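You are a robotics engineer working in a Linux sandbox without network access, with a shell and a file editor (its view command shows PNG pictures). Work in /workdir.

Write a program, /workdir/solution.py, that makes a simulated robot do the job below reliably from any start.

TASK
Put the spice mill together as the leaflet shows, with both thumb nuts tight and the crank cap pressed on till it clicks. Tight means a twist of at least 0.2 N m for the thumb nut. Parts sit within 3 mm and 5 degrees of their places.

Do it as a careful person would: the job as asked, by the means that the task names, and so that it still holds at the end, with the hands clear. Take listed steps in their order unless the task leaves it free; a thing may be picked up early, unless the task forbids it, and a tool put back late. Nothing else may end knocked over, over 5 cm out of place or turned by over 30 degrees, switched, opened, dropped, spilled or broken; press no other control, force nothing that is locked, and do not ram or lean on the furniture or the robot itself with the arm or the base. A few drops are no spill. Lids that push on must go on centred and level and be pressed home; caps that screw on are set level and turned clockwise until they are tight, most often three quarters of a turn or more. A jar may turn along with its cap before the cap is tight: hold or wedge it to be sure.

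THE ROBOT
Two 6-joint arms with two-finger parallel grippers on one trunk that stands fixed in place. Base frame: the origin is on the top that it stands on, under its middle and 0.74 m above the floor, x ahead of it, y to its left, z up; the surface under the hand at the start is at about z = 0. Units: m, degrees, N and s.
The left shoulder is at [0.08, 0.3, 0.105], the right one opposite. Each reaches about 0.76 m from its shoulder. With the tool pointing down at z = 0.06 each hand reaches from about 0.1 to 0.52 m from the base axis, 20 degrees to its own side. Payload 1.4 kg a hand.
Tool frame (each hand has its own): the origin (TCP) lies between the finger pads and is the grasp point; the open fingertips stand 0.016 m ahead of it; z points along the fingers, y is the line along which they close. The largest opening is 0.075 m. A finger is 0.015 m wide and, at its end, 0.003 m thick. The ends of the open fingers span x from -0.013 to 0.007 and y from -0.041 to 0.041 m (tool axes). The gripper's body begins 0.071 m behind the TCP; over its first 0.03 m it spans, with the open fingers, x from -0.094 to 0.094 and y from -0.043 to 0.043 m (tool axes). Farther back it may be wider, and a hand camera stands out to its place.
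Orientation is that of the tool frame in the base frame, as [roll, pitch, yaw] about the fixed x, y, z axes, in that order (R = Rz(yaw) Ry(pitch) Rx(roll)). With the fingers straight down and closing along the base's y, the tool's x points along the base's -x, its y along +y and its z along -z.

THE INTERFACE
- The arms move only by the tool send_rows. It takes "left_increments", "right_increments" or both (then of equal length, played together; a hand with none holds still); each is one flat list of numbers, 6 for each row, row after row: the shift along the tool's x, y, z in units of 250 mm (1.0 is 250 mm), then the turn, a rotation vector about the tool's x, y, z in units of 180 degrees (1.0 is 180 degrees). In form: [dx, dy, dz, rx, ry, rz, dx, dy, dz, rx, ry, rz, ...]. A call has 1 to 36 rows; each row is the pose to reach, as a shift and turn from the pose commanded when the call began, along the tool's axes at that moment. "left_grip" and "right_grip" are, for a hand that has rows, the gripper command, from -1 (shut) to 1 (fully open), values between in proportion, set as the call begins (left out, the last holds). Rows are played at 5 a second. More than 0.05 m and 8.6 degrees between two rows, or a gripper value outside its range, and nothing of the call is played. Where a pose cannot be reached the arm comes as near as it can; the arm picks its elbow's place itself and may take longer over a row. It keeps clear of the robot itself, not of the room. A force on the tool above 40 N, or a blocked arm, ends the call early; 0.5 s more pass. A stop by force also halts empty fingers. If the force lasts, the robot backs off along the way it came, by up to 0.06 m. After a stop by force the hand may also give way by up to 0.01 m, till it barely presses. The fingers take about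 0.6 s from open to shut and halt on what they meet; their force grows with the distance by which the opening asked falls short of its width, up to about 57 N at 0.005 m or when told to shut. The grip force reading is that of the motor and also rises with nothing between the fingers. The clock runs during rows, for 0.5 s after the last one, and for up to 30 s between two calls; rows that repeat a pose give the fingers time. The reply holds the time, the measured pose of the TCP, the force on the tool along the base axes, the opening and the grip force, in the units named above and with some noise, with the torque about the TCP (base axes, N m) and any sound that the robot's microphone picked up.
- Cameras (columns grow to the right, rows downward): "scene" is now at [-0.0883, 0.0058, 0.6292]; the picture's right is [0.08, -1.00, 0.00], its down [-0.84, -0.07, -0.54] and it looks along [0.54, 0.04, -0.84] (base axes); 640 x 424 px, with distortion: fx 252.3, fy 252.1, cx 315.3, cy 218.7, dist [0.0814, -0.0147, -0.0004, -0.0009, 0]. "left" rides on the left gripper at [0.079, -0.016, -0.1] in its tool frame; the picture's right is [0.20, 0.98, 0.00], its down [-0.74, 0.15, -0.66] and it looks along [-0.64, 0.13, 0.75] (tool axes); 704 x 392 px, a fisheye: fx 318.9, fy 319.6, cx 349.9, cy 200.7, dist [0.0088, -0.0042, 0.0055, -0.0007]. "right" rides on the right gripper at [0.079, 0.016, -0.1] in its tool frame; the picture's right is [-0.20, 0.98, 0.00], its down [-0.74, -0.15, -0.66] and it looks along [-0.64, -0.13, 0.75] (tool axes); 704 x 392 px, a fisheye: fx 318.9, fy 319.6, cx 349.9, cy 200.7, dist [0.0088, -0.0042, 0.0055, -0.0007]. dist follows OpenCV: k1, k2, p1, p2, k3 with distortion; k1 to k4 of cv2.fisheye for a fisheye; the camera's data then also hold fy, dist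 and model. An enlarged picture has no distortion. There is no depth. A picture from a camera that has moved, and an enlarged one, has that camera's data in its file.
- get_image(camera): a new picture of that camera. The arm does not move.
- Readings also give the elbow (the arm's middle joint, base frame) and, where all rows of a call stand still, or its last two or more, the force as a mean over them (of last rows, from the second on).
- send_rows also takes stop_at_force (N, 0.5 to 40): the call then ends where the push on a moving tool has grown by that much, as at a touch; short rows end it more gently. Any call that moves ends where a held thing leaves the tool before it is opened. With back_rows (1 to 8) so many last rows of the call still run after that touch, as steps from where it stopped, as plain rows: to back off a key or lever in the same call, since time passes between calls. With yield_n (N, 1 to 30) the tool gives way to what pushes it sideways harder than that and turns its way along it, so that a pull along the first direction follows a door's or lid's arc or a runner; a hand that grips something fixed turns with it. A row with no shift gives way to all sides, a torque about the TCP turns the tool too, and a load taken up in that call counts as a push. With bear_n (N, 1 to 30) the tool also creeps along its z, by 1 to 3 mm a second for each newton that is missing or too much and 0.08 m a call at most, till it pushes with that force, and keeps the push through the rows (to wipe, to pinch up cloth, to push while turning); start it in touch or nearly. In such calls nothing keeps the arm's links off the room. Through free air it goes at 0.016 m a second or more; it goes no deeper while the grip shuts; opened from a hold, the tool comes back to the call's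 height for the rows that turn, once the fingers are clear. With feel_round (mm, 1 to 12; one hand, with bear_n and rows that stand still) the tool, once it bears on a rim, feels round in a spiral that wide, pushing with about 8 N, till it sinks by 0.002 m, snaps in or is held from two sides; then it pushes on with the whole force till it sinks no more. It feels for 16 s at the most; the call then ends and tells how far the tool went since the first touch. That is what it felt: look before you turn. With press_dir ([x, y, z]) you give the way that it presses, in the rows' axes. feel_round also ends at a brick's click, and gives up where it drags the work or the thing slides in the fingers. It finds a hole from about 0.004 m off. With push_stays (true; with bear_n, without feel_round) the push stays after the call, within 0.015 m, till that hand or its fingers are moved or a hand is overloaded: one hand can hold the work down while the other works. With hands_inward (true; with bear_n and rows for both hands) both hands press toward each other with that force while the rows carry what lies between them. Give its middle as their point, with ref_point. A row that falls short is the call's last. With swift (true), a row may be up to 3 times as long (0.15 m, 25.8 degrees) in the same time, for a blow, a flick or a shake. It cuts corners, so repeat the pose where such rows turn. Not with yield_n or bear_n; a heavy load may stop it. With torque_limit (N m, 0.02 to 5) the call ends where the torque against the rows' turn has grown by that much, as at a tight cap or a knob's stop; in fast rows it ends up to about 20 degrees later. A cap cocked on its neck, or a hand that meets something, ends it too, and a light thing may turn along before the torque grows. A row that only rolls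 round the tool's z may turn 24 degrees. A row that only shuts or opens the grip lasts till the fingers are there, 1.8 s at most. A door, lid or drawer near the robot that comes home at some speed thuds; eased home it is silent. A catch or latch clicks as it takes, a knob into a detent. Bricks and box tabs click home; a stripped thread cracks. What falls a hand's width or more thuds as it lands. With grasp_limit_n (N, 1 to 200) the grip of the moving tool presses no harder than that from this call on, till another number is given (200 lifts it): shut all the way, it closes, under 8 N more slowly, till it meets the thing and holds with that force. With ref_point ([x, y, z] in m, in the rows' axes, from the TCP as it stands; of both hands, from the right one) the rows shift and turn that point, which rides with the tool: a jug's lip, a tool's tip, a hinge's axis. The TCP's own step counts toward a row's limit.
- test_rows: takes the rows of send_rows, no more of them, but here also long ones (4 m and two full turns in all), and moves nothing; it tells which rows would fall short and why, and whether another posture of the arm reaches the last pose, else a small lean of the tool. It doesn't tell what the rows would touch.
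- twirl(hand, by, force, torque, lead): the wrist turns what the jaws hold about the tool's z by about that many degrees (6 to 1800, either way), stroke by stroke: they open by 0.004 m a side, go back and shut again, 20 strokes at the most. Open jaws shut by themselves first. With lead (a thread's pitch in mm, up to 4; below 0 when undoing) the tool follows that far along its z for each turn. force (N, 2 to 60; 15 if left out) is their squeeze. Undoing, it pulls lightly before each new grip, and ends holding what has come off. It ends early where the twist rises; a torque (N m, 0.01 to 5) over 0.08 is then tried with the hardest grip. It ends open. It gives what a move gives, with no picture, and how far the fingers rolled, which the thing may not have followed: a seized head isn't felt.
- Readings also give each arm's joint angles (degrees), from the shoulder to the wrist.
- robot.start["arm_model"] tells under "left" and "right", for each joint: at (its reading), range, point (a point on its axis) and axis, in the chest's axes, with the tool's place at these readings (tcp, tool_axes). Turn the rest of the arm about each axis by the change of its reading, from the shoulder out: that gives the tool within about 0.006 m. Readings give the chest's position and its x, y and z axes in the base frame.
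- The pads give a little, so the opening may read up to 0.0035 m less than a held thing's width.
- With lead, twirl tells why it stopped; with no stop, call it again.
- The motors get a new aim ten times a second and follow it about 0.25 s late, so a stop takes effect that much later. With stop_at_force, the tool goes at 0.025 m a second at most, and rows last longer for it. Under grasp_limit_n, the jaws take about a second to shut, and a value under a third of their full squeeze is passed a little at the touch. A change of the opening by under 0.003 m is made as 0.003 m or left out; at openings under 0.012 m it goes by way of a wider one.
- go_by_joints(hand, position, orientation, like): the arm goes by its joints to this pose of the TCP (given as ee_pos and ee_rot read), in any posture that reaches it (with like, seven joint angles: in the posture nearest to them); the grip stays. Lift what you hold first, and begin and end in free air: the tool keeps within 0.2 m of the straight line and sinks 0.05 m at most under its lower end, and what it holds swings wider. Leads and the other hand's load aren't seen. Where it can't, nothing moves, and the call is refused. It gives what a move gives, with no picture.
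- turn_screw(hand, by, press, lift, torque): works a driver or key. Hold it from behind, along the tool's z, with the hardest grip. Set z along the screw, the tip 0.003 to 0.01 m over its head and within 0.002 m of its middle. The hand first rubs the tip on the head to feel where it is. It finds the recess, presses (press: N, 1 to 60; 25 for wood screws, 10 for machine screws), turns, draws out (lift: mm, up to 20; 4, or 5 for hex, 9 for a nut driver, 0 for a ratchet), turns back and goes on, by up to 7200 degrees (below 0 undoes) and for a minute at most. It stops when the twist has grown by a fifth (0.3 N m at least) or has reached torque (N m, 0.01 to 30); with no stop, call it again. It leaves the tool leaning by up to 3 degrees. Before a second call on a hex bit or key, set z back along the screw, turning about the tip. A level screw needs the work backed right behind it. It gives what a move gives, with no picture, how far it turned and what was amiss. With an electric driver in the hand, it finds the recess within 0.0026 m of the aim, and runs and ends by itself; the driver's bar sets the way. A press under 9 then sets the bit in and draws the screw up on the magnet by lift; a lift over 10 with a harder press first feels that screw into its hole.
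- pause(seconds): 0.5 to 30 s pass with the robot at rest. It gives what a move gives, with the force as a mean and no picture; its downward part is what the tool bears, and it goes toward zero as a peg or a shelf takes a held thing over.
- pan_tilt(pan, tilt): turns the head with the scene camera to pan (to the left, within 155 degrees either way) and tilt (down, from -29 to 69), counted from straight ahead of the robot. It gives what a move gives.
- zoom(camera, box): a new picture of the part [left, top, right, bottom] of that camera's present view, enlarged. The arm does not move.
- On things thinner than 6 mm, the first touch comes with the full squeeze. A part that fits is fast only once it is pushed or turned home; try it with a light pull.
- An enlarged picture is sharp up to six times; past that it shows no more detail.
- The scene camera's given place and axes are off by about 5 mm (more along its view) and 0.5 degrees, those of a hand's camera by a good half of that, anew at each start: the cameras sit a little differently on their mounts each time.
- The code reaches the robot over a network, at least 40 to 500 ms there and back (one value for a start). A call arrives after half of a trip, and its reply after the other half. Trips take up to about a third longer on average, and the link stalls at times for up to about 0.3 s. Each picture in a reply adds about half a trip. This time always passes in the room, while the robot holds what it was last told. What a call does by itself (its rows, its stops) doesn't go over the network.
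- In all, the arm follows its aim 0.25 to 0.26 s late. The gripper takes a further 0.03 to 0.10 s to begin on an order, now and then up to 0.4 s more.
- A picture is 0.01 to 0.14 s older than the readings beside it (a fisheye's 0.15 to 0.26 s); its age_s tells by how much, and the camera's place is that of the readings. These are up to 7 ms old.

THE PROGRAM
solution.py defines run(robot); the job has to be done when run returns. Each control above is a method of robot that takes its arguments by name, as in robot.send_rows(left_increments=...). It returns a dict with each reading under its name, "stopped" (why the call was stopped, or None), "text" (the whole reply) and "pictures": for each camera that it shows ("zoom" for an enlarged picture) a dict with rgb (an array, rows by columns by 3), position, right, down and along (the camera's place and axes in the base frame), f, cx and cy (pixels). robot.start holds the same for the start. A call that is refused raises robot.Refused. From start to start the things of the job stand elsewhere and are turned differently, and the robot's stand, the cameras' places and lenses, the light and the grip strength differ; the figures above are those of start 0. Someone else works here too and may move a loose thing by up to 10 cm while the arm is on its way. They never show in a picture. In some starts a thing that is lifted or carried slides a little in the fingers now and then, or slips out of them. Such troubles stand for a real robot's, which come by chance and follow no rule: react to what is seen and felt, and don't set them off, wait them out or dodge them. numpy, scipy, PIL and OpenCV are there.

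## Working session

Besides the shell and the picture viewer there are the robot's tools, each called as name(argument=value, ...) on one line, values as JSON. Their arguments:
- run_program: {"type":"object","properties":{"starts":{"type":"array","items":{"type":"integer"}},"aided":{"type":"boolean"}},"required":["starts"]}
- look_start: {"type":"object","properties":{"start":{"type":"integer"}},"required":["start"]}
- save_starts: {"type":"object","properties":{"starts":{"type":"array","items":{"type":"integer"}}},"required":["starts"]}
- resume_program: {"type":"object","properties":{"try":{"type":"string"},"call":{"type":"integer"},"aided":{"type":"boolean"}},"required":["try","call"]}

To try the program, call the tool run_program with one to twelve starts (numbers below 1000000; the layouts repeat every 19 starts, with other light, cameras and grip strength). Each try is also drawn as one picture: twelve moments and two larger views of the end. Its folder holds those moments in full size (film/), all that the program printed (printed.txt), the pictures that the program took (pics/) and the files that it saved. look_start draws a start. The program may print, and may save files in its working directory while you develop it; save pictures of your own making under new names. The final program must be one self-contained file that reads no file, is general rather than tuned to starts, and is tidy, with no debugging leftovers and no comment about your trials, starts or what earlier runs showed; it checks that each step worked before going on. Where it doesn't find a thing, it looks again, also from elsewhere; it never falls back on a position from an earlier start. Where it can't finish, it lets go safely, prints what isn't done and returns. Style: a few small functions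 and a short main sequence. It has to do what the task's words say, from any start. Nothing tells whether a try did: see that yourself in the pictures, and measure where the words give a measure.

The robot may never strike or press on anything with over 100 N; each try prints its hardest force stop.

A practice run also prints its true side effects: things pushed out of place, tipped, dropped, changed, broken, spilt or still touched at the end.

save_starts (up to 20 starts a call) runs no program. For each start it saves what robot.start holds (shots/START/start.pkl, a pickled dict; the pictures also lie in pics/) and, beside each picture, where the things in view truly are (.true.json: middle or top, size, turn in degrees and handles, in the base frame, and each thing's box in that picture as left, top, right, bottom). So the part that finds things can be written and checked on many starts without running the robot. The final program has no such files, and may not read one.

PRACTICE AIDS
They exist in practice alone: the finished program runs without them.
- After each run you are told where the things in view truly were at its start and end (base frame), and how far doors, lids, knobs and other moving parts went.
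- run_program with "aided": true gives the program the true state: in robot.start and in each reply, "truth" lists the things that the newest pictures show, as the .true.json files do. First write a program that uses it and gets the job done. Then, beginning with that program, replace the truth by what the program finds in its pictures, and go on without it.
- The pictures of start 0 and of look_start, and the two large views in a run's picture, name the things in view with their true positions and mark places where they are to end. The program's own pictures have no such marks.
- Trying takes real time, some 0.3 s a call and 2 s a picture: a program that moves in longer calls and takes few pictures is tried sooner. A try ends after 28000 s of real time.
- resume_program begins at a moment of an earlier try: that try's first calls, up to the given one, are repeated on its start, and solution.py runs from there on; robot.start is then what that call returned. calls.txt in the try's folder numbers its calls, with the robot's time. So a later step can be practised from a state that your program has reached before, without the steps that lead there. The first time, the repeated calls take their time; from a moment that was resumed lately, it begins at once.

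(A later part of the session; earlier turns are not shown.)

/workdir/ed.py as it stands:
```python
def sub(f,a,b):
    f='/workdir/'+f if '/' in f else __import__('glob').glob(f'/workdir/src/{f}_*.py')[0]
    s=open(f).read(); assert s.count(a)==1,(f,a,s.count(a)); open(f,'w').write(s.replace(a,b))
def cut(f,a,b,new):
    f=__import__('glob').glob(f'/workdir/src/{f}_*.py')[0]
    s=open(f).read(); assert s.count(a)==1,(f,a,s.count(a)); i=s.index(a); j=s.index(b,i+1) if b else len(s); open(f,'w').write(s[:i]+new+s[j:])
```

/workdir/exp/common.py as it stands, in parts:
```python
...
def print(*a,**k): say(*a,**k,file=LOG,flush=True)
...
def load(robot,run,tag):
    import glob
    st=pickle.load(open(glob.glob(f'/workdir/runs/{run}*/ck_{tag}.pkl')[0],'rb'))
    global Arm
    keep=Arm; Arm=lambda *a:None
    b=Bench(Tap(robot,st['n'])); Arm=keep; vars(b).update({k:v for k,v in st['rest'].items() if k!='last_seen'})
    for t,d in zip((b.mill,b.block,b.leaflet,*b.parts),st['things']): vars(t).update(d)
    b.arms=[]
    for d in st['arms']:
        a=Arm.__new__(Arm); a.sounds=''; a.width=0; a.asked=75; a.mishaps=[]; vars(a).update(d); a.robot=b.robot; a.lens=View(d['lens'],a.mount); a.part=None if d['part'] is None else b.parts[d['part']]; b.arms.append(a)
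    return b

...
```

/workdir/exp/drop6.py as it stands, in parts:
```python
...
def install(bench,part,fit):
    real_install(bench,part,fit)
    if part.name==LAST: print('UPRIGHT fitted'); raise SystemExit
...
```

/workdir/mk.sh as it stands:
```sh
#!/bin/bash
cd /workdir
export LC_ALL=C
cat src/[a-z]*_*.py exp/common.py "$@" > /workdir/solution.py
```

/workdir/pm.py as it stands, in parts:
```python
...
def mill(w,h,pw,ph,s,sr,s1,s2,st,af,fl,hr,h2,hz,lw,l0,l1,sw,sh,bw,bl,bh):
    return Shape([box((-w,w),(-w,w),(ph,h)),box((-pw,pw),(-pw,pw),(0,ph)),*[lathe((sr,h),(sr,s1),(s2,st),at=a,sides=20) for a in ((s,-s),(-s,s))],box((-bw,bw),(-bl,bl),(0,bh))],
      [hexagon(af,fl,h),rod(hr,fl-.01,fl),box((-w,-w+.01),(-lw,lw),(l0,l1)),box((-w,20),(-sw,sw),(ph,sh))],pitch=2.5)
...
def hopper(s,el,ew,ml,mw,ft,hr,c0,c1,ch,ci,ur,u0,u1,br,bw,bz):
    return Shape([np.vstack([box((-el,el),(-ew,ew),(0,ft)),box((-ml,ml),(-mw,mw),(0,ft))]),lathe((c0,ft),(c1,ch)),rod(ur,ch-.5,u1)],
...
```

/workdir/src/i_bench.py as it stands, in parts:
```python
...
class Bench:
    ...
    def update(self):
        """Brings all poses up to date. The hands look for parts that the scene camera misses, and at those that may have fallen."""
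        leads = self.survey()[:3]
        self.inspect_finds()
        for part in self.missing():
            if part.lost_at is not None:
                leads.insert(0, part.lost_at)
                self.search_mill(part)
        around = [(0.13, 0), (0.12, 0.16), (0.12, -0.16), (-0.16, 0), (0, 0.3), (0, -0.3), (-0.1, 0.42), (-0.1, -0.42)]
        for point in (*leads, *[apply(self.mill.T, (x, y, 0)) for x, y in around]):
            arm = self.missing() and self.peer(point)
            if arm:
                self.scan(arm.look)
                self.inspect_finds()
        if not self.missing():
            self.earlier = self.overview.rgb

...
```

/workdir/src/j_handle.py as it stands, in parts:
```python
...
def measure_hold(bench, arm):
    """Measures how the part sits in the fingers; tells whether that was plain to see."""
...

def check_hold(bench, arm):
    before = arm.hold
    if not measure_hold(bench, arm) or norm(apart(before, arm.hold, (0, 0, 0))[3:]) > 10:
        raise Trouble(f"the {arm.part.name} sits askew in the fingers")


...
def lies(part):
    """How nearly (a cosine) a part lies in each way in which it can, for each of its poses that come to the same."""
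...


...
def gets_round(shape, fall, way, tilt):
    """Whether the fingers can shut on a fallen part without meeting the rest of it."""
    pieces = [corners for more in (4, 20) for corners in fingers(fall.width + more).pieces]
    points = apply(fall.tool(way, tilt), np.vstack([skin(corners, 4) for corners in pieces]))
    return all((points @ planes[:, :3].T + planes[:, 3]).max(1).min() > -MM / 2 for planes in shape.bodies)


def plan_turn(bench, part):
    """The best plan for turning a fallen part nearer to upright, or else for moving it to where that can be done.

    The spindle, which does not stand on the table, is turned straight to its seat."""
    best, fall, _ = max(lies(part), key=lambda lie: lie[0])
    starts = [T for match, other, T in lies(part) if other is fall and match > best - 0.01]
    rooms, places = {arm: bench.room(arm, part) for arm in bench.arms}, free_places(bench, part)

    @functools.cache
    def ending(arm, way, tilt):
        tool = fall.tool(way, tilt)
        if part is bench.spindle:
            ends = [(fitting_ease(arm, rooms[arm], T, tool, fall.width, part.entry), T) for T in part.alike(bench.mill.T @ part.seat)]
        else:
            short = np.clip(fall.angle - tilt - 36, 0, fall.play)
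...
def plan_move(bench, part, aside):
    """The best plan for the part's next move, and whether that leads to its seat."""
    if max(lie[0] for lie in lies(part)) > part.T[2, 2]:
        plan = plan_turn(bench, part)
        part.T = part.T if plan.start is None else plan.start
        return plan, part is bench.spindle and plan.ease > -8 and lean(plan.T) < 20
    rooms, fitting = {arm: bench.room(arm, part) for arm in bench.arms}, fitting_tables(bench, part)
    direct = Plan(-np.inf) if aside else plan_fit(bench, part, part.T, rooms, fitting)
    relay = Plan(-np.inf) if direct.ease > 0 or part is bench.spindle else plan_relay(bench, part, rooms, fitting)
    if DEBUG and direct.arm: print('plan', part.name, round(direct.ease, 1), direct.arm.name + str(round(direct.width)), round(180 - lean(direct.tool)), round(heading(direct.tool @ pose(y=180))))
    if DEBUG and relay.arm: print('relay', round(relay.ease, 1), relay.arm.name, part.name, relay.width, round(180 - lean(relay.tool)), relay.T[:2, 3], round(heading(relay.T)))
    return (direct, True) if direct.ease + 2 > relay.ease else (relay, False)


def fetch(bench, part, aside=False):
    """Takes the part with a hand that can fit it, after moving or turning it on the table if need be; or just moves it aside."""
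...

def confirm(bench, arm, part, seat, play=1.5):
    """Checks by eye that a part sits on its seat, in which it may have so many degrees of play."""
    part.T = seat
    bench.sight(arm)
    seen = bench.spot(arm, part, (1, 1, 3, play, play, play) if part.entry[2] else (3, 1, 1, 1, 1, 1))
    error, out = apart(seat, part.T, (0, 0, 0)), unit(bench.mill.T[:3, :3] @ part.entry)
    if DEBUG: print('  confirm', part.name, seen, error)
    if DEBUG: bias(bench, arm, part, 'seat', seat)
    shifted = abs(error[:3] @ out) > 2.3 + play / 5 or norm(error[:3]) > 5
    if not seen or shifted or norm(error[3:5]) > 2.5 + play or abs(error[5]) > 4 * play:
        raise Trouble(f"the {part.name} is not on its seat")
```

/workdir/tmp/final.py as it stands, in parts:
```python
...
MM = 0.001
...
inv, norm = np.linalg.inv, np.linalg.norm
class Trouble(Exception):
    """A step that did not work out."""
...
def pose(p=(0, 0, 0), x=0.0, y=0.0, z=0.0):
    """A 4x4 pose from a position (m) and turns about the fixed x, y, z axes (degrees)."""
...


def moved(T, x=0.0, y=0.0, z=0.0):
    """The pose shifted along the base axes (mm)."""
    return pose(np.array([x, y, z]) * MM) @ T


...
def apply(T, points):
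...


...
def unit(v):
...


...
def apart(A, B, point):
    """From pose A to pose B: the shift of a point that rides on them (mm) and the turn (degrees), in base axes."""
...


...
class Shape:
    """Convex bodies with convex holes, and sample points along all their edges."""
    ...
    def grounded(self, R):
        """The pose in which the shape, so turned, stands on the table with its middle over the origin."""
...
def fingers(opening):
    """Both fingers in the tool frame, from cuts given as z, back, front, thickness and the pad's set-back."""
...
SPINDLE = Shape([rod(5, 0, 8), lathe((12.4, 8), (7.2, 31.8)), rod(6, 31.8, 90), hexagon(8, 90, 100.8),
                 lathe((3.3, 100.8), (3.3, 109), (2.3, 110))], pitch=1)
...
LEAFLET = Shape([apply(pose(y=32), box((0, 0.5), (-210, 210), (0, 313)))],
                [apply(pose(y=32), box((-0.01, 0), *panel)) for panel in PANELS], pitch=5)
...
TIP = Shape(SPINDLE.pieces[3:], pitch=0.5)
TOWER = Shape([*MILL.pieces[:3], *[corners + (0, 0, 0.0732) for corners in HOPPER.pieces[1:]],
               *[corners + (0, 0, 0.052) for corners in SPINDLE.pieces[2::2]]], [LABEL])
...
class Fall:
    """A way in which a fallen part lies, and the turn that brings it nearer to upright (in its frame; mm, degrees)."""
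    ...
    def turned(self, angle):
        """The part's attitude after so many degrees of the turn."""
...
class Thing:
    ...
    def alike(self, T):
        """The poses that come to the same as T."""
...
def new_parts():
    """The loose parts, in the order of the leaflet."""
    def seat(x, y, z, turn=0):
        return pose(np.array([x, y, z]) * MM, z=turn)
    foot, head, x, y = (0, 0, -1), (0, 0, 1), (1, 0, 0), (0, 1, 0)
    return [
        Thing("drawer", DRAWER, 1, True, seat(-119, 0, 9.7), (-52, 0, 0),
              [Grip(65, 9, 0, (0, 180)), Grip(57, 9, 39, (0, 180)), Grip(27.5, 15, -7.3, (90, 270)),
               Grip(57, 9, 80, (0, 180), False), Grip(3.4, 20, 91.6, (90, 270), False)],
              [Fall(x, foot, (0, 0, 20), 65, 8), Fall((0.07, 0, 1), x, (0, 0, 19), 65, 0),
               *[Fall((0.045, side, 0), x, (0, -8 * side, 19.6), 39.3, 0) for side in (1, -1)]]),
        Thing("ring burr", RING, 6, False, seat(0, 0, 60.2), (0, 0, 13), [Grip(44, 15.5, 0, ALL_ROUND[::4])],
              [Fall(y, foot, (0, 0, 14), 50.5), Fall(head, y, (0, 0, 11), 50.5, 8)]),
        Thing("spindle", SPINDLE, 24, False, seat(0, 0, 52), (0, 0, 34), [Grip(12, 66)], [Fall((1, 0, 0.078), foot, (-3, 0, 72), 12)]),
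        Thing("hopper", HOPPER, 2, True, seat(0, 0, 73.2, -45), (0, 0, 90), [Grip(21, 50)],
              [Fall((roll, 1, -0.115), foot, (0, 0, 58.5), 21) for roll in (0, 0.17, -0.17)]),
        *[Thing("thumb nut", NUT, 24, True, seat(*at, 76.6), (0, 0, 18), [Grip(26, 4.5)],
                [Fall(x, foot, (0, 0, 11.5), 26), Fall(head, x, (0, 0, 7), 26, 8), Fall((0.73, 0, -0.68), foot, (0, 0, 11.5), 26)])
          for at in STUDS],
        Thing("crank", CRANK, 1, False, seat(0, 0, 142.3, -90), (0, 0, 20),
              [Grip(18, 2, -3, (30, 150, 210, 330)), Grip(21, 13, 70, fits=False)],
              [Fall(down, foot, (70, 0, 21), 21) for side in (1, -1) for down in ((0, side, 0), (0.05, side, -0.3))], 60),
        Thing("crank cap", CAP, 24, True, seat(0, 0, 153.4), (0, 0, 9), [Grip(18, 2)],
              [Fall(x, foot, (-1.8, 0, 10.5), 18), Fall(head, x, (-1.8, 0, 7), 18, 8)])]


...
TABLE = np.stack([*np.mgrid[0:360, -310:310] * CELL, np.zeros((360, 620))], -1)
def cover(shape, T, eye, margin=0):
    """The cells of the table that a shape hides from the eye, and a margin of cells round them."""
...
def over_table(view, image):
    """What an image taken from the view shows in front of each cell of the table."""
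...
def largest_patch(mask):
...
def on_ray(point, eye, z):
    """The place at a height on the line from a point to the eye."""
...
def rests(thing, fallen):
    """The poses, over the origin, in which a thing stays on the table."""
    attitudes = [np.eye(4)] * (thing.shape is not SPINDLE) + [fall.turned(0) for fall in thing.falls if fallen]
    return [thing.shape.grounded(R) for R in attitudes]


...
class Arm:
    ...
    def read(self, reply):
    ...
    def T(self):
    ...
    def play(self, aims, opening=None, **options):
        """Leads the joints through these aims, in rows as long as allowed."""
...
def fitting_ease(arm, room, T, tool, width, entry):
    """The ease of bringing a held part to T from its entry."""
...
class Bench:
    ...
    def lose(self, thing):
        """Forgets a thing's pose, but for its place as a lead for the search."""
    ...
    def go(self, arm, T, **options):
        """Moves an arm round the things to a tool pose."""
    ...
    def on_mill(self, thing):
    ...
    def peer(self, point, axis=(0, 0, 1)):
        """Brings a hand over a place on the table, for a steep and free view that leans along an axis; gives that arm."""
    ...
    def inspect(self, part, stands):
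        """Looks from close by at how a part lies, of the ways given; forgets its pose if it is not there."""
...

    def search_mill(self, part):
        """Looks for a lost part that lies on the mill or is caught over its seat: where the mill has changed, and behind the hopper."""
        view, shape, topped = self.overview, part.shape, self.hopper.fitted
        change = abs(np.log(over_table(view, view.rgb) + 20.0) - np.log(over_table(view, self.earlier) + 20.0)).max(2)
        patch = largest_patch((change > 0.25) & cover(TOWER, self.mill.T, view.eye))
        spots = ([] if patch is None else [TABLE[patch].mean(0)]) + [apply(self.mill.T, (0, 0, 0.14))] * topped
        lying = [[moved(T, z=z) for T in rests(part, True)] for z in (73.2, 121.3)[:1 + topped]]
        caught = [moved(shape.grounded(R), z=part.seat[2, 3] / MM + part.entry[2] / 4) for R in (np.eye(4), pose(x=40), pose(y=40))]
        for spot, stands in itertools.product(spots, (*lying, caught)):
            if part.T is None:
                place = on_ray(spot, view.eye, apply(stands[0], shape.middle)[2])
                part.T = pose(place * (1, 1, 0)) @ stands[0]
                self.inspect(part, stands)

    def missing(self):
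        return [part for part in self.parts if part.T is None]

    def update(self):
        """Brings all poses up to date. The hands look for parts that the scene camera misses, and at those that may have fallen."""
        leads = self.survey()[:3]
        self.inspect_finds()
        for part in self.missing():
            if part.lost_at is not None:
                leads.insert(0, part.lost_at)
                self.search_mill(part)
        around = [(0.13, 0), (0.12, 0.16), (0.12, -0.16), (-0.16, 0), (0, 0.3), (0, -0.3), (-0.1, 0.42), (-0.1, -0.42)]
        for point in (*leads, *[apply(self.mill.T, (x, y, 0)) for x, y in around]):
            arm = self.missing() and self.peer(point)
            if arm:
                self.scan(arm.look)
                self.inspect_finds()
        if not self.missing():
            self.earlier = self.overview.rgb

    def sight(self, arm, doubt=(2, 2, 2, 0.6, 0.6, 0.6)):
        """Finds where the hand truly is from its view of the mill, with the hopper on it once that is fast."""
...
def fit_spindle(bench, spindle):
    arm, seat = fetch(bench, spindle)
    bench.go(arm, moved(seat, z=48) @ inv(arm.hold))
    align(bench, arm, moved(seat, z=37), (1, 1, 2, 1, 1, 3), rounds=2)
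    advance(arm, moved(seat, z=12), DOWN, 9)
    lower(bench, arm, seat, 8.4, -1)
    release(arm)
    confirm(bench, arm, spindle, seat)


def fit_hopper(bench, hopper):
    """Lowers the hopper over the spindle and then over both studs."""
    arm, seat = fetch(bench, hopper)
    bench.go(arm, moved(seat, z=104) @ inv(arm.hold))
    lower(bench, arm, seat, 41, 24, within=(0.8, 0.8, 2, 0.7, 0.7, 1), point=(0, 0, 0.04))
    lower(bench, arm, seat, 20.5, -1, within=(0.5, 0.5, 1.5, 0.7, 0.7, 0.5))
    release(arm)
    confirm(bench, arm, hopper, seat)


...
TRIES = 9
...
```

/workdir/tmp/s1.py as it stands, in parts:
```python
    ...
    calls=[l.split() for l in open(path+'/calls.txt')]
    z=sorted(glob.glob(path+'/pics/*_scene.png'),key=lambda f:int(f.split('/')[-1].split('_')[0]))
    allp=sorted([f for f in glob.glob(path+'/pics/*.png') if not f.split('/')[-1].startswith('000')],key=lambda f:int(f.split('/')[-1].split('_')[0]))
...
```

View /workdir/tmp/a.png

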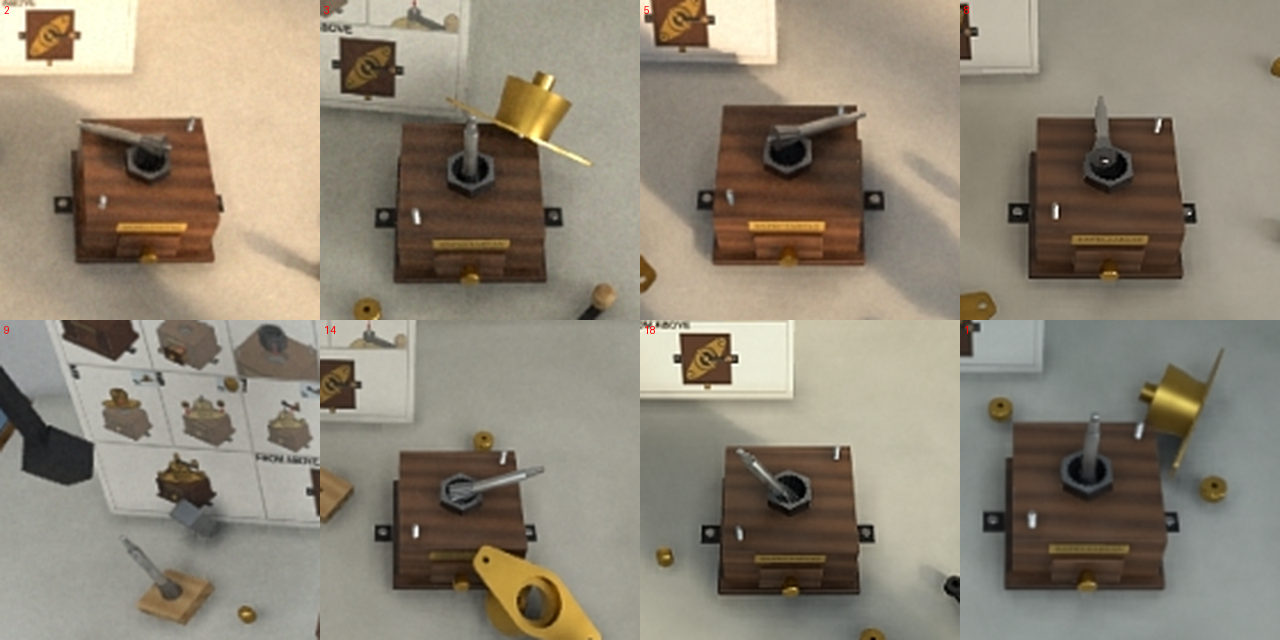

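```bash
cd /workdir; python3 - <<'EOF'
from ed import *
# second grip for the fallen hopper
sub('e','''              [Fall((roll, 1, -0.115), foot, (0, 0, 58.5), 21) for roll in (0, 0.17, -0.17)]),''',
'''              [Fall((roll, 1, -0.115), foot, (0, 0, z), width) for roll in (0, 0.17, -0.17) for z, width in ((58.5, 21), (30, 65))]),''')
sub('fa','''    attitudes = [np.eye(4)] * (thing.shape is not SPINDLE) + [fall.turned(0) for fall in thing.falls if fallen]
    return [thing.shape.grounded(R) for R in attitudes]''','''    attitudes = {fall.down: fall.turned(0) for fall in thing.falls if fallen}
    return [thing.shape.grounded(R) for R in [np.eye(4)] * (thing.shape is not SPINDLE) + [*attitudes.values()]]''')
sub('j','fingers(fall.width + more).pieces]','fingers(min(75, fall.width + more)).pieces]')
sub('j','''def plan_turn(bench, part):''','''def plan_turn(bench, part, fall):''')
sub('j','''    best, fall, _ = max(lies(part), key=lambda lie: lie[0])
    starts = [T for match, other, T in lies(part) if other is fall and match > best - 0.01]
''','''    best = max(lie[0] for lie in lies(part))
    starts = [T for match, other, T in lies(part) if other is fall and match > best - 0.01]
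''')
sub('j','''    if max(lie[0] for lie in lies(part)) > part.T[2, 2]:
        plan = plan_turn(bench, part)
''','''    match, nearest, _ = max(lies(part), key=lambda lie: lie[0])
    if match > part.T[2, 2]:
        plan = max(plan_turn(bench, part, fall) for fall in part.falls if fall.down == nearest.down)
''')
# wider search
cut('i','    def search_mill(self, part):','    def missing(self):','''    def changed(self, shape, T):
        """The place, if any, on the table behind the largest patch of a shape that looks other than before."""
        view = self.overview
        change = abs(np.log(over_table(view, view.rgb) + 20.0) - np.log(over_table(view, self.earlier) + 20.0)).max(2)
        patch = None if T is None else largest_patch((change > 0.25) & cover(shape, T, view.eye))
        return [] if patch is None else [TABLE[patch].mean(0)]

    def search_nooks(self, part):
        """Looks for a lost part that lies on the mill, is caught over its seat, or leans on the mill or the leaflet."""
        shape, topped = part.shape, self.hopper.fitted
        if part is self.spindle:
            part.T = self.mill.T @ part.seat
            self.inspect(part, TOPPLED)
        spots = self.changed(TOWER, self.mill.T) + [apply(self.mill.T, (0, 0, 0.14))] * topped
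        lying = [[moved(T, z=z) for T in rests(part, True)] for z in (73.2, 121.3)[:1 + topped]]
        caught = [moved(shape.grounded(R), z=part.seat[2, 3] / MM + part.entry[2] / 4) for R in (np.eye(4), pose(x=40), pose(y=40))]
        hung = [pose((0, 0, 0.085), x=55) @ pose(z=turn) @ pose(-shape.middle) for turn in range(0, 180, 30)]
        nooks = [*itertools.product(spots, (*lying, caught, hung) if part is self.hopper else (*lying, caught)),
                 *itertools.product(self.changed(LEAFLET, self.leaflet.T), [rests(part, True)])]
        for spot, stands in nooks:
            if part.T is None:
                place = on_ray(spot, self.overview.eye, apply(stands[0], shape.middle)[2])
                part.T = pose(place * (1, 1, 0)) @ stands[0]
                self.inspect(part, stands)

''')
sub('i','self.search_mill(part)','self.search_nooks(part)')
sub('e','''TOWER = Shape(''','''TOPPLED = [pose((aside * MM, 0, up * MM), y=tilt) @ pose(-SPINDLE.middle)   # how the spindle can rest in the ring burr
           for tilt, aside, up in ((0, 0, 107), (30, 23, 107), (55, 34, 101), (72, 39, 95), (88, 42, 88))]
TOWER = Shape(''')
sub('k','''def fit_hopper(bench, hopper):
    """Lowers the hopper over the spindle and then over both studs."""
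''','''def right_spindle(bench):
    """Checks that the spindle still stands, with the hopper off the mill, and fits it anew if it does not."""
    spindle, seat = bench.spindle, bench.mill.T @ bench.spindle.seat
    if bench.on_mill(bench.hopper):
        fetch(bench, bench.hopper, aside=True)
    if spindle.fitted:
        spindle.fitted = seated(bench, bench.peer(apply(seat, SPINDLE.middle), (1, 0, 0)), spindle, seat)
        if not spindle.fitted:
            bench.lose(spindle)
    if not spindle.fitted:
        install(bench, spindle, fit_spindle)


def fit_hopper(bench, hopper):
    """Lowers the hopper over the spindle and then over both studs."""
    if any(arm.mishaps for arm in bench.arms):
        right_spindle(bench)
''')
cut('j','def confirm(',None,'''def seated(bench, arm, part, seat, play=1.5):
    """Tells by eye whether a part sits on its seat, in which it may have so many degrees of play."""
    part.T = seat
    bench.sight(arm)
    seen = bench.spot(arm, part, (1, 1, 3, play, play, play) if part.entry[2] else (3, 1, 1, 1, 1, 1))
    error, out = apart(seat, part.T, (0, 0, 0)), unit(bench.mill.T[:3, :3] @ part.entry)
    if DEBUG: print('  confirm', part.name, seen, error)
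    shifted = abs(error[:3] @ out) > 2.3 + play / 5 or norm(error[:3]) > 5
    return seen and not (shifted or norm(error[3:5]) > 2.5 + play or abs(error[5]) > 4 * play)


def confirm(bench, arm, part, seat, play=1.5):
    if not seated(bench, arm, part, seat, play):
        raise Trouble(f"the {part.name} is not on its seat")


''')
EOF
grep -n "if DEBUG and plan.arm: print('turn'" src/j_handle.py | cut -c1-400; for s in 0 1 2 3 5 6 8 9 14 18; do echo "$s: $(grep -E "^(DROP|FOUND|CHECKPOINT|Mishap)" runs/071_start$s/log.txt | sed -E 's/^CHECKPOINT (\w+) ([0-9]+).*/ck\1@\2/; s/^DROP hopper call ([0-9]+).*/D\1/; s/^FOUND (\w+) call ([0-9]+)/F\1@\2/; s/^Mishap: dropped.//; s/^Mishap: .*does not go in./NI/; s/^Mishap.*/M/' | head -32 | tr '\n' ' ' | tr -s ' ')"; done
```

```text
234:    if DEBUG and plan.arm: print('turn', part.name, fall.down, round(plan.ease, 1), plan.arm.name, 'tilts', round(180 - lean(plan.start @ plan.tool)), round(180 - lean(plan.T @ plan.tool)), 'lean', round(lean(plan.start)), round(lean(plan.T)), plan.start[:2, 3], plan.T[:2, 3])
0: ckwake@50 ck0@164 ck1@207 ck2@239 D280 F84@295 M F88@311 D367 FNone@425 M FNone@489 
1: ckwake@51 ck0@109 ck1@161 ck2@224 D238 F86@252 M F85@283 F0@307 D324 F84@338 M M M M M M M M M M M M M 
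2: ckwake@48 ck0@119 M F0@133 ck1@179 ck2@215 D230 F84@244 F0@274 D290 F0@304 D322 F84@341 NI NI NI NI NI NI NI NI NI NI M NI NI 
3: ckwake@52 ck0@99 ck1@142 ck2@190 D209 FNone@278 M FNone@344 
5: ckwake@52 ck0@121 ck1@159 ck2@198 D212 F84@258 F83@280 D314 F1@328 D339 F15@353 NI M F0@605 NI NI NI NI NI NI NI NI NI M F1@3166 NI 
6: ckwake@51 ck0@103 ck1@143 ck2@178 M F1@192 D204 F1@218 D229 F80@243 M M M M M M M M M M M M M 
8: ckwake@50 M F178@101 F89@126 ck0@232 ck1@280 ck2@334 D347 F83@362 F1@385 D397 F101@414 F1@437 M F1@458 D469 F83@484 NI NI NI NI NI NI NI NI NI NI NI NI 
9: ckwake@51 ck0@129 M FNone@196 M FNone@248 
14: ckwake@51 ck0@109 ck1@152 ck2@201 D215 F1@232 D243 F84@304 M M M M M M M F29@641 M M F84@737 M M M M M 
18: ckwake@52 ck0@98 ck1@152 ck2@190 D205 FNone@274 M FNone@338 
```

```bash
cd /workdir; python3 - <<'EOF'
cases={'1':(338,'2',3),'6':(243,'2',3),'2':(341,'2',3),'3':(278,'2',3),'9':(196,'0',1),'5':(353,'2',3),'8':(484,'2',3)}
tab={}
for s,(c,tag,k) in cases.items():
    t=float([l for l in open(f'runs/071_start{s}/calls.txt') if l.startswith(f'{c} ')][0].split()[1]); tab[t]=(f'071_start{s}/',tag,k)
open('exp/mid2.py','w').write('''
CASES=%r
RESUME=1; K=[0]; TRIES=5
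RealBench=Bench
def Bench(robot):
    global Bench
    Bench=RealBench
    run_,tag,K[0]=CASES[min(CASES,key=lambda t:abs(t-robot.start['time']))]
    b=load(robot.r,run_,tag); r=b.robot.pause(seconds=0.5)
    for a in b.arms: a.read(r); a.sent=a.reading; a.sure=False; a.resting=False; a.offset=a.usual_offset
    b.lose(b.parts[K[0]]); b.first=True
    return b
real_install=install
def install(bench,part,fit):
    if bench.first: bench.first=False; raise Trouble('dropped')
    real_install(bench,part,fit)
    if part is bench.parts[K[0]]: raise SystemExit
say=lambda *a,**k: __import__('builtins').print(*a,**k) if k else None
'''%tab)
print(tab)
EOF
sed -i "s#glob.glob(f'/workdir/runs/{run}\*/ck_{tag}.pkl')#glob.glob(f'/workdir/runs/{run}ck_{tag}.pkl' if run[-1]=='/' else f'/workdir/runs/{run}*/ck_{tag}.pkl')#" exp/common.py; ./mk.sh exp/mid2.py; python3 -c "import solution"; rm -f log.txt lag.txt
```

```text
{608.4: ('071_start1/', '2', 3), 463.3: ('071_start6/', '2', 3), 647.1: ('071_start2/', '2', 3), 608.2: ('071_start3/', '2', 3), 444.8: ('071_start9/', '0', 1), 671.6: ('071_start5/', '2', 3), 941.3: ('071_start8/', '2', 3)}
```

resume_program(try="071_start2", call=341, aided=true)

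```text
start 2: the program ran to its end; ended at 1120 s after 212 calls; force stops 0; side effects: none; picture: runs/073_start2/film.png
truly, at the start (base frame, m): mill drawer middle [0.189, -0.232, 0.02], turned -86.0 degrees; ring burr middle [0.473, 0.069, 0.013], turned -155.0 degrees; burr spindle middle [0.303, 0.144, 0.063], turned -112.0 degrees; brass hopper middle [0.334, -0.474, 0.032], turned -178.0 degrees; mill crank middle [0.255, -0.337, 0.016], turned 143.0 degrees; thumb nut middle [0.403, 0.06, 0.009], turned 9.0 degrees; thumb nut middle [0.199, -0.432, 0.009], turned 16.0 degrees; crank cap middle [0.104, 0.04, 0.009], turned -80.0 degrees; spindle block middle [0.303, 0.144, 0.008], turned -112.0 degrees; leaflet middle [0.629, 0.08, 0.133], turned -90.0 degrees; wooden key middle [0.315, 0.661, 0.006], turned -87.0 degrees; wooden key middle [0.315, 0.713, 0.006], turned -93.0 degrees
truly, at the end (base frame, m): mill drawer middle [0.29, -0.119, 0.029], turned -90.0 degrees; ring burr middle [0.326, -0.12, 0.073], turned 150.0 degrees; burr spindle middle [0.28, 0.084, 0.017], turned -14.0 degrees; brass hopper middle [0.515, -0.152, 0.033], turned 29.0 degrees; mill crank middle [0.255, -0.337, 0.016], turned 143.0 degrees; thumb nut middle [0.403, 0.06, 0.009], turned 9.0 degrees; thumb nut middle [0.199, -0.432, 0.009], turned 16.0 degrees; crank cap middle [0.104, 0.04, 0.009], turned -80.0 degrees; spindle block middle [0.303, 0.144, 0.008], turned -112.0 degrees
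```

resume_program(try="071_start6", call=243, aided=true)

```text
start 6: the program ran to its end; ended at 725 s after 137 calls; force stops 0; side effects: none; picture: runs/074_start6/film.png
truly, at the start (base frame, m): mill drawer middle [0.306, -0.135, 0.02], turned 172.0 degrees; ring burr middle [0.189, 0.176, 0.013], turned -114.0 degrees; burr spindle middle [0.346, 0.315, 0.063], turned -105.0 degrees; brass hopper middle [0.284, -0.32, 0.032], turned -45.0 degrees; mill crank middle [0.53, -0.105, 0.016], turned -91.0 degrees; thumb nut middle [0.417, -0.101, 0.009], turned 31.0 degrees; thumb nut middle [0.335, 0.177, 0.009], turned -155.0 degrees; crank cap middle [0.454, 0.097, 0.009], turned 57.0 degrees; spindle block middle [0.346, 0.315, 0.008], turned -105.0 degrees; leaflet middle [0.603, 0.244, 0.133], turned -94.0 degrees
truly, at the end (base frame, m): mill drawer middle [0.29, 0.03, 0.029], turned -90.0 degrees; ring burr middle [0.325, 0.03, 0.073], turned -30.0 degrees; burr spindle middle [0.325, 0.03, 0.107], turned -153.0 degrees; brass hopper middle [0.324, 0.029, 0.106], turned 135.0 degrees; mill crank middle [0.53, -0.105, 0.016], turned -91.0 degrees; thumb nut middle [0.418, -0.103, 0.009], turned 28.0 degrees; thumb nut middle [0.335, 0.177, 0.009], turned -155.0 degrees; crank cap middle [0.454, 0.097, 0.009], turned 57.0 degrees; spindle block middle [0.344, 0.315, 0.008], turned -105.0 degrees; leaflet middle [0.603, 0.244, 0.133], turned -94.0 degrees
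```

resume_program(try="071_start1", call=338, aided=true)

```text
start 1: the program ran to its end; ended at 843 s after 110 calls; force stops 0; side effects: none; picture: runs/075_start1/film.png
truly, at the start (base frame, m): mill drawer middle [0.176, -0.065, 0.02], turned -177.0 degrees; ring burr middle [0.395, 0.071, 0.013], turned -12.0 degrees; burr spindle middle [0.254, 0.168, 0.063], turned -123.0 degrees; brass hopper middle [0.548, -0.31, 0.032], turned 50.0 degrees; mill crank middle [0.327, -0.386, 0.016], turned -93.0 degrees; thumb nut middle [0.464, 0.012, 0.009], turned 167.0 degrees; thumb nut middle [0.36, -0.204, 0.009], turned 98.0 degrees; crank cap middle [0.119, 0.124, 0.009], turned -164.0 degrees; spindle block middle [0.254, 0.168, 0.008], turned -123.0 degrees; leaflet middle [0.623, 0.175, 0.133], turned -90.0 degrees; wooden key middle [0.315, 0.711, 0.006], turned -87.0 degrees
truly, at the end (base frame, m): mill drawer middle [0.29, -0.07, 0.029], turned -90.0 degrees; ring burr middle [0.325, -0.069, 0.073], turned -30.0 degrees; burr spindle middle [0.325, -0.07, 0.107], turned -149.0 degrees; brass hopper middle [0.325, -0.07, 0.106], turned 136.0 degrees; mill crank middle [0.327, -0.386, 0.016], turned -93.0 degrees; thumb nut middle [0.464, 0.012, 0.009], turned 167.0 degrees; thumb nut middle [0.358, -0.204, 0.009], turned 97.0 degrees; crank cap middle [0.119, 0.124, 0.009], turned -164.0 degrees; spindle block middle [0.254, 0.168, 0.008], turned -123.0 degrees; leaflet middle [0.623, 0.175, 0.133], turned -90.0 degrees
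```

```bash
cd /workdir; for r in 073 074 075; do echo == $r; grep -E "^(turn|Mishap|plan|relay|   STOP|  inspect|  confirm|route)|hold (spindle|hopper)|spot spindle" runs/$r*/log.txt | cut -c1-135 | head -$([ $r = 073 ] && echo 40 || echo 9); done
```

```text
== 073
Mishap: dropped.
  inspect hopper 0.61 83 [ 507.77 -168.06   34.17] #2
  spot spindle 0.15 [-0.17 -0.13  3.2   0.52 -0.71  0.01] #4
  confirm spindle False [ 0.  0.  0.  0.  0. -0.]
  inspect spindle 0.66 30 [ 331.84 -112.9   104.39] #21
plan spindle 5.1 right12 40 30
  spot spindle 0.27 [-19.36 -13.71 -11.79  -0.29  -0.41   3.12] #22
Mishap: the spindle is not where it was.
  inspect spindle 0.68 30 [ 332.11 -114.69  103.59] #39
plan spindle 5.1 left12 40 -75
  spot spindle 0.67 [-0.65  7.01 -0.67 -0.33 -1.44 -8.75] #40
  spot spindle 0.53 [ 1.2   1.34 -0.01  0.14 -1.41 -0.54] #41
  hold spindle 11.0 50.1N 0.71 [ -1.24   0.78  -0.12   2.44 -15.82   3.71] [ 2.18  0.19 27.42] #42
Mishap: the spindle sits askew in the fingers.
  hold spindle 11.0 49.5N 0.81 [-0.19  0.05  0.13  0.18  0.31  0.18] [ 2.14  0.16 27.55] #43
plan spindle 6.6 right12 24 -60
  spot spindle 0.19 [-20.68 -11.65  -7.61   0.34   0.08  -0.33] #44
Mishap: the spindle is not where it was.
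  inspect spindle 0.48 93 [277.36  82.97  -4.87] #49
  inspect spindle 0.51 53 [ 308.3  -106.89  107.73] #50
  inspect spindle 0.55 101 [277.44  74.71   3.86] #52
  inspect spindle 0.51 101 [277.87  74.57   3.9 ] #78
  inspect spindle 0.54 100 [277.01  72.36   0.47] #86
  inspect spindle 0.49 93 [275.13  80.93  -7.22] #95
  inspect spindle 0.57 48 [ 307.42 -111.33   99.7 ] #96
turn spindle (1, 0, 0.078) 9.9 right tilts 19 66 lean 48 0 [ 0.31 -0.15] [ 0.32 -0.13]
  spot spindle 0.23 [-21.    12.1    8.1    0.39   0.3   -3.05] #97
Mishap: the spindle is not where it was.
== 074
Mishap: dropped.
  inspect hopper 0.7 84 [ 499.08 -344.64   32.42] #2
  spot spindle 0.79 [-0.28  0.01 -0.68 -0.09  0.62 -1.98] #4
  confirm spindle True [-0.28  0.01 -0.68 -0.09  0.62 -1.98]
turn hopper (0, 1, -0.115) 6.6 right tilts 20 20 lean 84 83 [ 0.48 -0.37] [ 0.27 -0.21]
  hold hopper 66.3 56.7N 0.82 [-1.63 -0.22  3.8   0.61  0.99 -0.87] [-4.05 -0.29 14.96] #7
  hold hopper 66.3 56.6N 0.82 [ 0.01 -0.03 -0.04  0.09 -0.15 -0.01] [-4.08 -0.34 14.91] #8
  inspect hopper 0.89 84 [ 245.58 -182.67   30.43] #10
turn hopper (0, 1, -0.115) 8.6 right tilts 17 50 lean 84 16 [ 0.26 -0.21] [ 0.31 -0.29]
== 075
Mishap: dropped.
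  inspect hopper 0.85 84 [ 461.3  -157.35   32.98] #2
  spot spindle 0.74 [ 0.05  0.21 -0.19  0.4   0.33  0.4 ] #4
  confirm spindle True [ 0.05  0.21 -0.19  0.4   0.33  0.4 ]
turn hopper (-0.17, 1, -0.115) 6.1 right tilts 20 20 lean 84 84 [ 0.45 -0.19] [ 0.2  -0.21]
  hold hopper 66.6 56.8N 0.79 [ 0.67  0.47  0.38 -1.05  0.01  1.28] [-2.19  0.63 12.05] #7
  hold hopper 66.6 57.0N 0.80 [-0.06 -0.3   0.07 -0.1  -0.08 -0.1 ] [-2.26  0.36 12.11] #8
  inspect hopper 0.69 83 [ 208.02 -243.98   36.84] #10
turn hopper (-0.17, 1, -0.115) 8.6 right tilts 17 51 lean 83 16 [ 0.19 -0.22] [ 0.46 -0.4 ]
```

```bash
cd /workdir; python3 - <<'EOF'
from ed import *
sub('j','''def check_hold(bench, arm):
    before = arm.hold
    if not measure_hold(bench, arm) or norm(apart(before, arm.hold, (0, 0, 0))[3:]) > 10:
''','''def check_hold(bench, arm):
    """Refuses a part that has turned in the fingers; the spindle, which is hard to put down, only if it has turned far."""
    before, most = arm.hold, 30 if arm.part is bench.spindle else 10
    if not measure_hold(bench, arm) or norm(apart(before, arm.hold, (0, 0, 0))[3:]) > most:
''')
sub('k','''    arm, seat = fetch(bench, spindle)
    bench.go(arm, moved(seat, z=48) @ inv(arm.hold))
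''','''    arm, seat = fetch(bench, spindle)
    room = bench.room(arm)
    seat = max(spindle.alike(seat), key=lambda T: min(2, fitting_ease(arm, room, T, inv(arm.hold), arm.width, spindle.entry)))
    bench.go(arm, moved(seat, z=48) @ inv(arm.hold))
''')
EOF
./mk.sh exp/mid2.py; sed -i 's/^CASES=.*/CASES={0:0}/' exp/mid2.py; python3 - <<'EOF'
s=open('/workdir/exp/mid2.py').read()
s=s.replace('CASES={0:0}',"CASES={647.1: ('071_start2/', '2', 3), 608.2: ('071_start3/', '2', 3), 444.8: ('071_start9/', '0', 1), 671.6: ('071_start5/', '2', 3), 941.3: ('071_start8/', '2', 3)}")
open('/workdir/exp/mid2.py','w').write(s)
EOF
./mk.sh exp/mid2.py; python3 -c "import solution"; rm -f log.txt lag.txt
```

```text
(no output)
```

resume_program(try="071_start2", call=341, aided=true)

```text
start 2: the program ran to its end; ended at 1050 s after 205 calls; force stops 0; side effects: none; picture: runs/076_start2/film.png
truly, at the start (base frame, m): mill drawer middle [0.189, -0.232, 0.02], turned -86.0 degrees; ring burr middle [0.473, 0.069, 0.013], turned -155.0 degrees; burr spindle middle [0.303, 0.144, 0.063], turned -112.0 degrees; brass hopper middle [0.334, -0.474, 0.032], turned -178.0 degrees; mill crank middle [0.255, -0.337, 0.016], turned 143.0 degrees; thumb nut middle [0.403, 0.06, 0.009], turned 9.0 degrees; thumb nut middle [0.199, -0.432, 0.009], turned 16.0 degrees; crank cap middle [0.104, 0.04, 0.009], turned -80.0 degrees; spindle block middle [0.303, 0.144, 0.008], turned -112.0 degrees; leaflet middle [0.629, 0.08, 0.133], turned -90.0 degrees; wooden key middle [0.315, 0.661, 0.006], turned -87.0 degrees; wooden key middle [0.315, 0.713, 0.006], turned -93.0 degrees
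truly, at the end (base frame, m): mill drawer middle [0.29, -0.119, 0.029], turned -90.0 degrees; ring burr middle [0.326, -0.12, 0.073], turned 150.0 degrees; burr spindle middle [0.325, -0.12, 0.107], turned -155.0 degrees; brass hopper middle [0.325, -0.12, 0.106], turned 135.0 degrees; mill crank middle [0.255, -0.337, 0.016], turned 143.0 degrees; thumb nut middle [0.403, 0.06, 0.009], turned 9.0 degrees; thumb nut middle [0.199, -0.432, 0.009], turned 16.0 degrees; crank cap middle [0.104, 0.04, 0.009], turned -80.0 degrees; spindle block middle [0.303, 0.144, 0.008], turned -112.0 degrees; leaflet middle [0.629, 0.08, 0.133], turned -90.0 degrees
```

resume_program(try="071_start9", call=196, aided=true)

```text
start 9: the program ran to its end; ended at 835 s after 182 calls; force stops 0; side effects: none; picture: runs/077_start9/film.png
truly, at the start (base frame, m): mill drawer middle [0.146, 0.148, 0.02], turned 152.0 degrees; ring burr middle [0.25, 0.506, 0.013], turned -67.0 degrees; burr spindle middle [0.354, 0.456, 0.063], turned -109.0 degrees; brass hopper middle [0.391, -0.121, 0.032], turned 126.0 degrees; mill crank middle [0.12, -0.155, 0.016], turned -70.0 degrees; thumb nut middle [0.269, 0.043, 0.009], turned 103.0 degrees; thumb nut middle [0.467, 0.076, 0.009], turned 146.0 degrees; crank cap middle [0.328, 0.364, 0.009], turned 15.0 degrees; leaflet middle [0.573, 0.367, 0.133], turned -94.0 degrees; spindle block middle [0.354, 0.456, 0.008], turned -109.0 degrees
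truly, at the end (base frame, m): mill drawer middle [0.29, 0.179, 0.029], turned -90.0 degrees; ring burr middle [0.467, 0.459, 0.027], turned 54.0 degrees; burr spindle middle [0.354, 0.456, 0.063], turned -109.0 degrees; brass hopper middle [0.391, -0.121, 0.032], turned 126.0 degrees; mill crank middle [0.12, -0.155, 0.016], turned -70.0 degrees; thumb nut middle [0.269, 0.043, 0.009], turned 103.0 degrees; thumb nut middle [0.467, 0.076, 0.009], turned 146.0 degrees; crank cap middle [0.328, 0.364, 0.009], turned 15.0 degrees; leaflet middle [0.574, 0.367, 0.133], turned -94.0 degrees
```

resume_program(try="071_start5", call=353, aided=true)

```text
start 5: the program ran to its end; ended at 908 s after 149 calls; force stops 0; side effects: none; picture: runs/078_start5/film.png
truly, at the start (base frame, m): mill drawer middle [0.265, 0.249, 0.02], turned 51.0 degrees; ring burr middle [0.394, 0.219, 0.013], turned 26.0 degrees; burr spindle middle [0.404, 0.353, 0.063], turned -81.0 degrees; brass hopper middle [0.508, -0.064, 0.032], turned 172.0 degrees; mill crank middle [0.32, -0.206, 0.016], turned 107.0 degrees; thumb nut middle [0.422, -0.216, 0.009], turned 41.0 degrees; thumb nut middle [0.145, 0.078, 0.009], turned -143.0 degrees; crank cap middle [0.252, 0.363, 0.009], turned -148.0 degrees; spindle block middle [0.404, 0.353, 0.008], turned -81.0 degrees; leaflet middle [0.617, 0.261, 0.133], turned -91.0 degrees
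truly, at the end (base frame, m): mill drawer middle [0.29, 0.029, 0.029], turned -90.0 degrees; ring burr middle [0.325, 0.03, 0.073], turned -29.0 degrees; burr spindle middle [0.325, 0.03, 0.107], turned -18.0 degrees; brass hopper middle [0.325, 0.031, 0.106], turned 135.0 degrees; mill crank middle [0.319, -0.207, 0.016], turned 109.0 degrees; thumb nut middle [0.422, -0.216, 0.009], turned 40.0 degrees; thumb nut middle [0.14, -0.091, 0.009], turned -144.0 degrees; crank cap middle [0.252, 0.363, 0.009], turned -148.0 degrees; spindle block middle [0.404, 0.353, 0.008], turned -81.0 degrees; leaflet middle [0.617, 0.261, 0.133], turned -91.0 degrees
```

resume_program(try="071_start3", call=278, aided=true)

```text
start 3: the program ran to its end; ended at 1098 s after 175 calls; force stops 0; side effects: none; picture: runs/079_start3/film.png
truly, at the start (base frame, m): mill drawer middle [0.306, 0.155, 0.02], turned -95.0 degrees; ring burr middle [0.147, 0.193, 0.013], turned -107.0 degrees; burr spindle middle [0.334, 0.295, 0.063], turned -103.0 degrees; brass hopper middle [0.427, -0.169, 0.032], turned 39.0 degrees; mill crank middle [0.198, -0.121, 0.016], turned -44.0 degrees; thumb nut middle [0.211, 0.078, 0.009], turned 63.0 degrees; thumb nut middle [0.42, -0.364, 0.009], turned -179.0 degrees; crank cap middle [0.255, 0.261, 0.009], turned 131.0 degrees; spindle block middle [0.334, 0.295, 0.008], turned -103.0 degrees; leaflet middle [0.578, 0.182, 0.133], turned -97.0 degrees
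truly, at the end (base frame, m): mill drawer middle [0.29, -0.019, 0.029], turned -90.0 degrees; ring burr middle [0.325, -0.02, 0.073], turned -150.0 degrees; burr spindle middle [0.325, -0.019, 0.107], turned -151.0 degrees; brass hopper middle [0.406, -0.084, 0.086], turned 77.0 degrees; mill crank middle [0.198, -0.121, 0.016], turned -44.0 degrees; thumb nut middle [0.211, 0.078, 0.009], turned 63.0 degrees; thumb nut middle [0.42, -0.364, 0.009], turned -179.0 degrees; crank cap middle [0.255, 0.261, 0.009], turned 131.0 degrees; spindle block middle [0.333, 0.295, 0.008], turned -103.0 degrees; leaflet middle [0.578, 0.182, 0.133], turned -97.0 degrees
```

```bash
cd /workdir; for r in 076 077 078 079; do echo == $r; grep -E "^(turn|Mishap|   STOP|  inspect|  confirm)" runs/$r*/log.txt | cut -c1-110 | head -11; done
```

```text
== 076
Mishap: dropped.
  inspect hopper 0.85 84 [ 509.72 -169.5    31.17] #2
  confirm spindle False [ 0.  0.  0.  0.  0. -0.]
  inspect spindle 0.67 30 [ 331.81 -113.19  104.23] #21
Mishap: the spindle is not where it was.
  inspect spindle 0.7 30 [ 332.87 -113.    104.19] #39
  confirm spindle True [-0.26  0.61 -0.07 -0.12  0.1  -2.86]
turn hopper (0, 1, -0.115) -1.8 left tilts 53 30 lean 84 0 [ 0.52 -0.2 ] [0.4  0.24]
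  confirm hopper True [-0.28 -0.36  0.73  0.29 -0.02 -0.1 ]
== 077
Mishap: dropped.
  inspect ring burr 0.57 86 [212.31 156.48  84.45] #3
turn ring burr (0, 1, 0) 8.2 left tilts 28 44 lean 86 16 [0.21 0.14] [ 0.34 -0.  ]
Mishap: the ring burr is not where it was.
  inspect ring burr 0.26 178 [471.23  67.83   7.56] #24
Mishap: the ring burr is not to be found.
Mishap: the ring burr is not to be found.
Mishap: the ring burr is not to be found.
== 078
Mishap: dropped.
  inspect hopper 0.78 15 [ 377.32 -157.58   38.51] #2
  confirm spindle False [0. 0. 0. 0. 0. 0.]
  inspect spindle 0.62 51 [301.32  17.4  101.37] #16
turn spindle (1, 0, 0.078) 10.0 left tilts 15 66 lean 51 0 [0.31 0.06] [0.31 0.04]
  confirm spindle True [ 0.47 -0.02 -0.13 -0.31  0.6  -1.19]
  confirm hopper True [-0.05  0.38  0.41  0.22 -0.18 -0.01]
== 079
Mishap: the right arm was stopped (right hand out of reach, approached as far as the arm can).
Mishap: the right arm was stopped (right hand out of reach, approached as far as the arm can).
Mishap: dropped.
  inspect hopper 0.38 84 [366.34 -33.73 112.41] #6
  inspect hopper 0.29 41 [322.06  10.61 174.56] #7
  inspect hopper 0.32 55 [356.86 -30.24  84.06] #8
  inspect hopper 0.25 83 [460.95  28.73  38.59] #9
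  inspect hopper 0.18 84 [ 497.96 -111.05   38.15] #23
  inspect hopper 0.27 84 [533.96  15.2   38.76] #29
  confirm spindle True [-0.22  0.01 -0.04  0.51  0.14 -0.49]
Mishap: the hopper is not to be found.
```

```bash
cd /workdir; python3 - <<'EOF'
from ed import *
sub('i','''        if not self.missing():
            self.earlier''','''        if not (self.missing() or self.troubled()):
            self.earlier''')
sub('i','''    def missing(self):
''','''    def troubled(self):
        """Whether the present step has had a mishap."""
        return any(arm.mishaps for arm in self.arms)

    def missing(self):
''')
sub('k','    if any(arm.mishaps for arm in bench.arms):\n','    if bench.troubled():\n')
sub('i','def search_nooks(self, part):','def search_nooks(self, part, leads):')
sub('i','''        nooks = [*itertools.product(spots, (*lying, caught, hung) if part is self.hopper else (*lying, caught)),
                 *itertools.product(self.changed(LEAFLET, self.leaflet.T), [rests(part, True)])]
''','''        nooks = [*itertools.product(spots, (*lying, caught)), *[(spot, hung) for spot in leads[:1] + spots if part is self.hopper],
                 *[(spot, rests(part, True)) for spot in self.changed(LEAFLET, self.leaflet.T)]]
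''')
sub('i','''                leads.insert(0, part.lost_at)
                self.search_nooks(part)
''','''                self.search_nooks(part, leads)
                leads = leads if part.T is not None else [part.lost_at, *leads]
''')
EOF
grep -n "def update" -A20 src/i_bench.py; for s in 9 3; do ls runs/071_start$s/pics/*_scene.png | sed 's/.*\///; s/_scene.png//' | tr '\n' ' '; echo; done; cat runs/071_start9/pics/$(ls runs/071_start9/pics | grep scene.json | sed -n 5p) | head -c 400
```

```text
203:    def update(self):
204-        """Brings all poses up to date. The hands look for parts that the scene camera misses, and at those that may have fallen."""
205-        leads = self.survey()[:3]
206-        self.inspect_finds()
207-        for part in self.missing():
208-            if part.lost_at is not None:
209-                self.search_nooks(part, leads)
210-                leads = leads if part.T is not None else [part.lost_at, *leads]
211-        around = [(0.13, 0), (0.12, 0.16), (0.12, -0.16), (-0.16, 0), (0, 0.3), (0, -0.3), (-0.1, 0.42), (-0.1, -0.42)]
212-        for point in (*leads, *[apply(self.mill.T, (x, y, 0)) for x, y in around]):
213-            arm = self.missing() and self.peer(point)
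214-            if arm:
215-                self.scan(arm.look)
216-                self.inspect_finds()
217-        if not (self.missing() or self.troubled()):
218-            self.earlier = self.overview.rgb
219-
220-    def sight(self, arm, doubt=(2, 2, 2, 0.6, 0.6, 0.6)):
221-        """Finds where the hand truly is from its view of the mill, with the hopper on it once that is fast."""
222-        rough, before, arm.offset = doubt[0] > 5, arm.offset, arm.usual_offset
223-        shape, but = (TOWER, (self.hopper, self.spindle)) if self.nuts[1].fitted else (MILL, ())
000 015 017 018 019 068 160 178 179 180 236 237 238 
000 015 017 018 019 070 127 175 227 255 256 257 326 327 328 
{"position": [-0.0894, 0.0001, 0.6278], "right": [0.0008, -1.0, 0.0], "down": [-0.8489, -0.0007, -0.5285], "along": [0.5285, 0.0004, -0.8489], "f": 256.9, "cx": 315.3, "cy": 218.7, "fy": 256.7, "dist": [0.0814, -0.0147, -0.0004, -0.0009, 0], "model": "radial", "age_s": 0.025}
```

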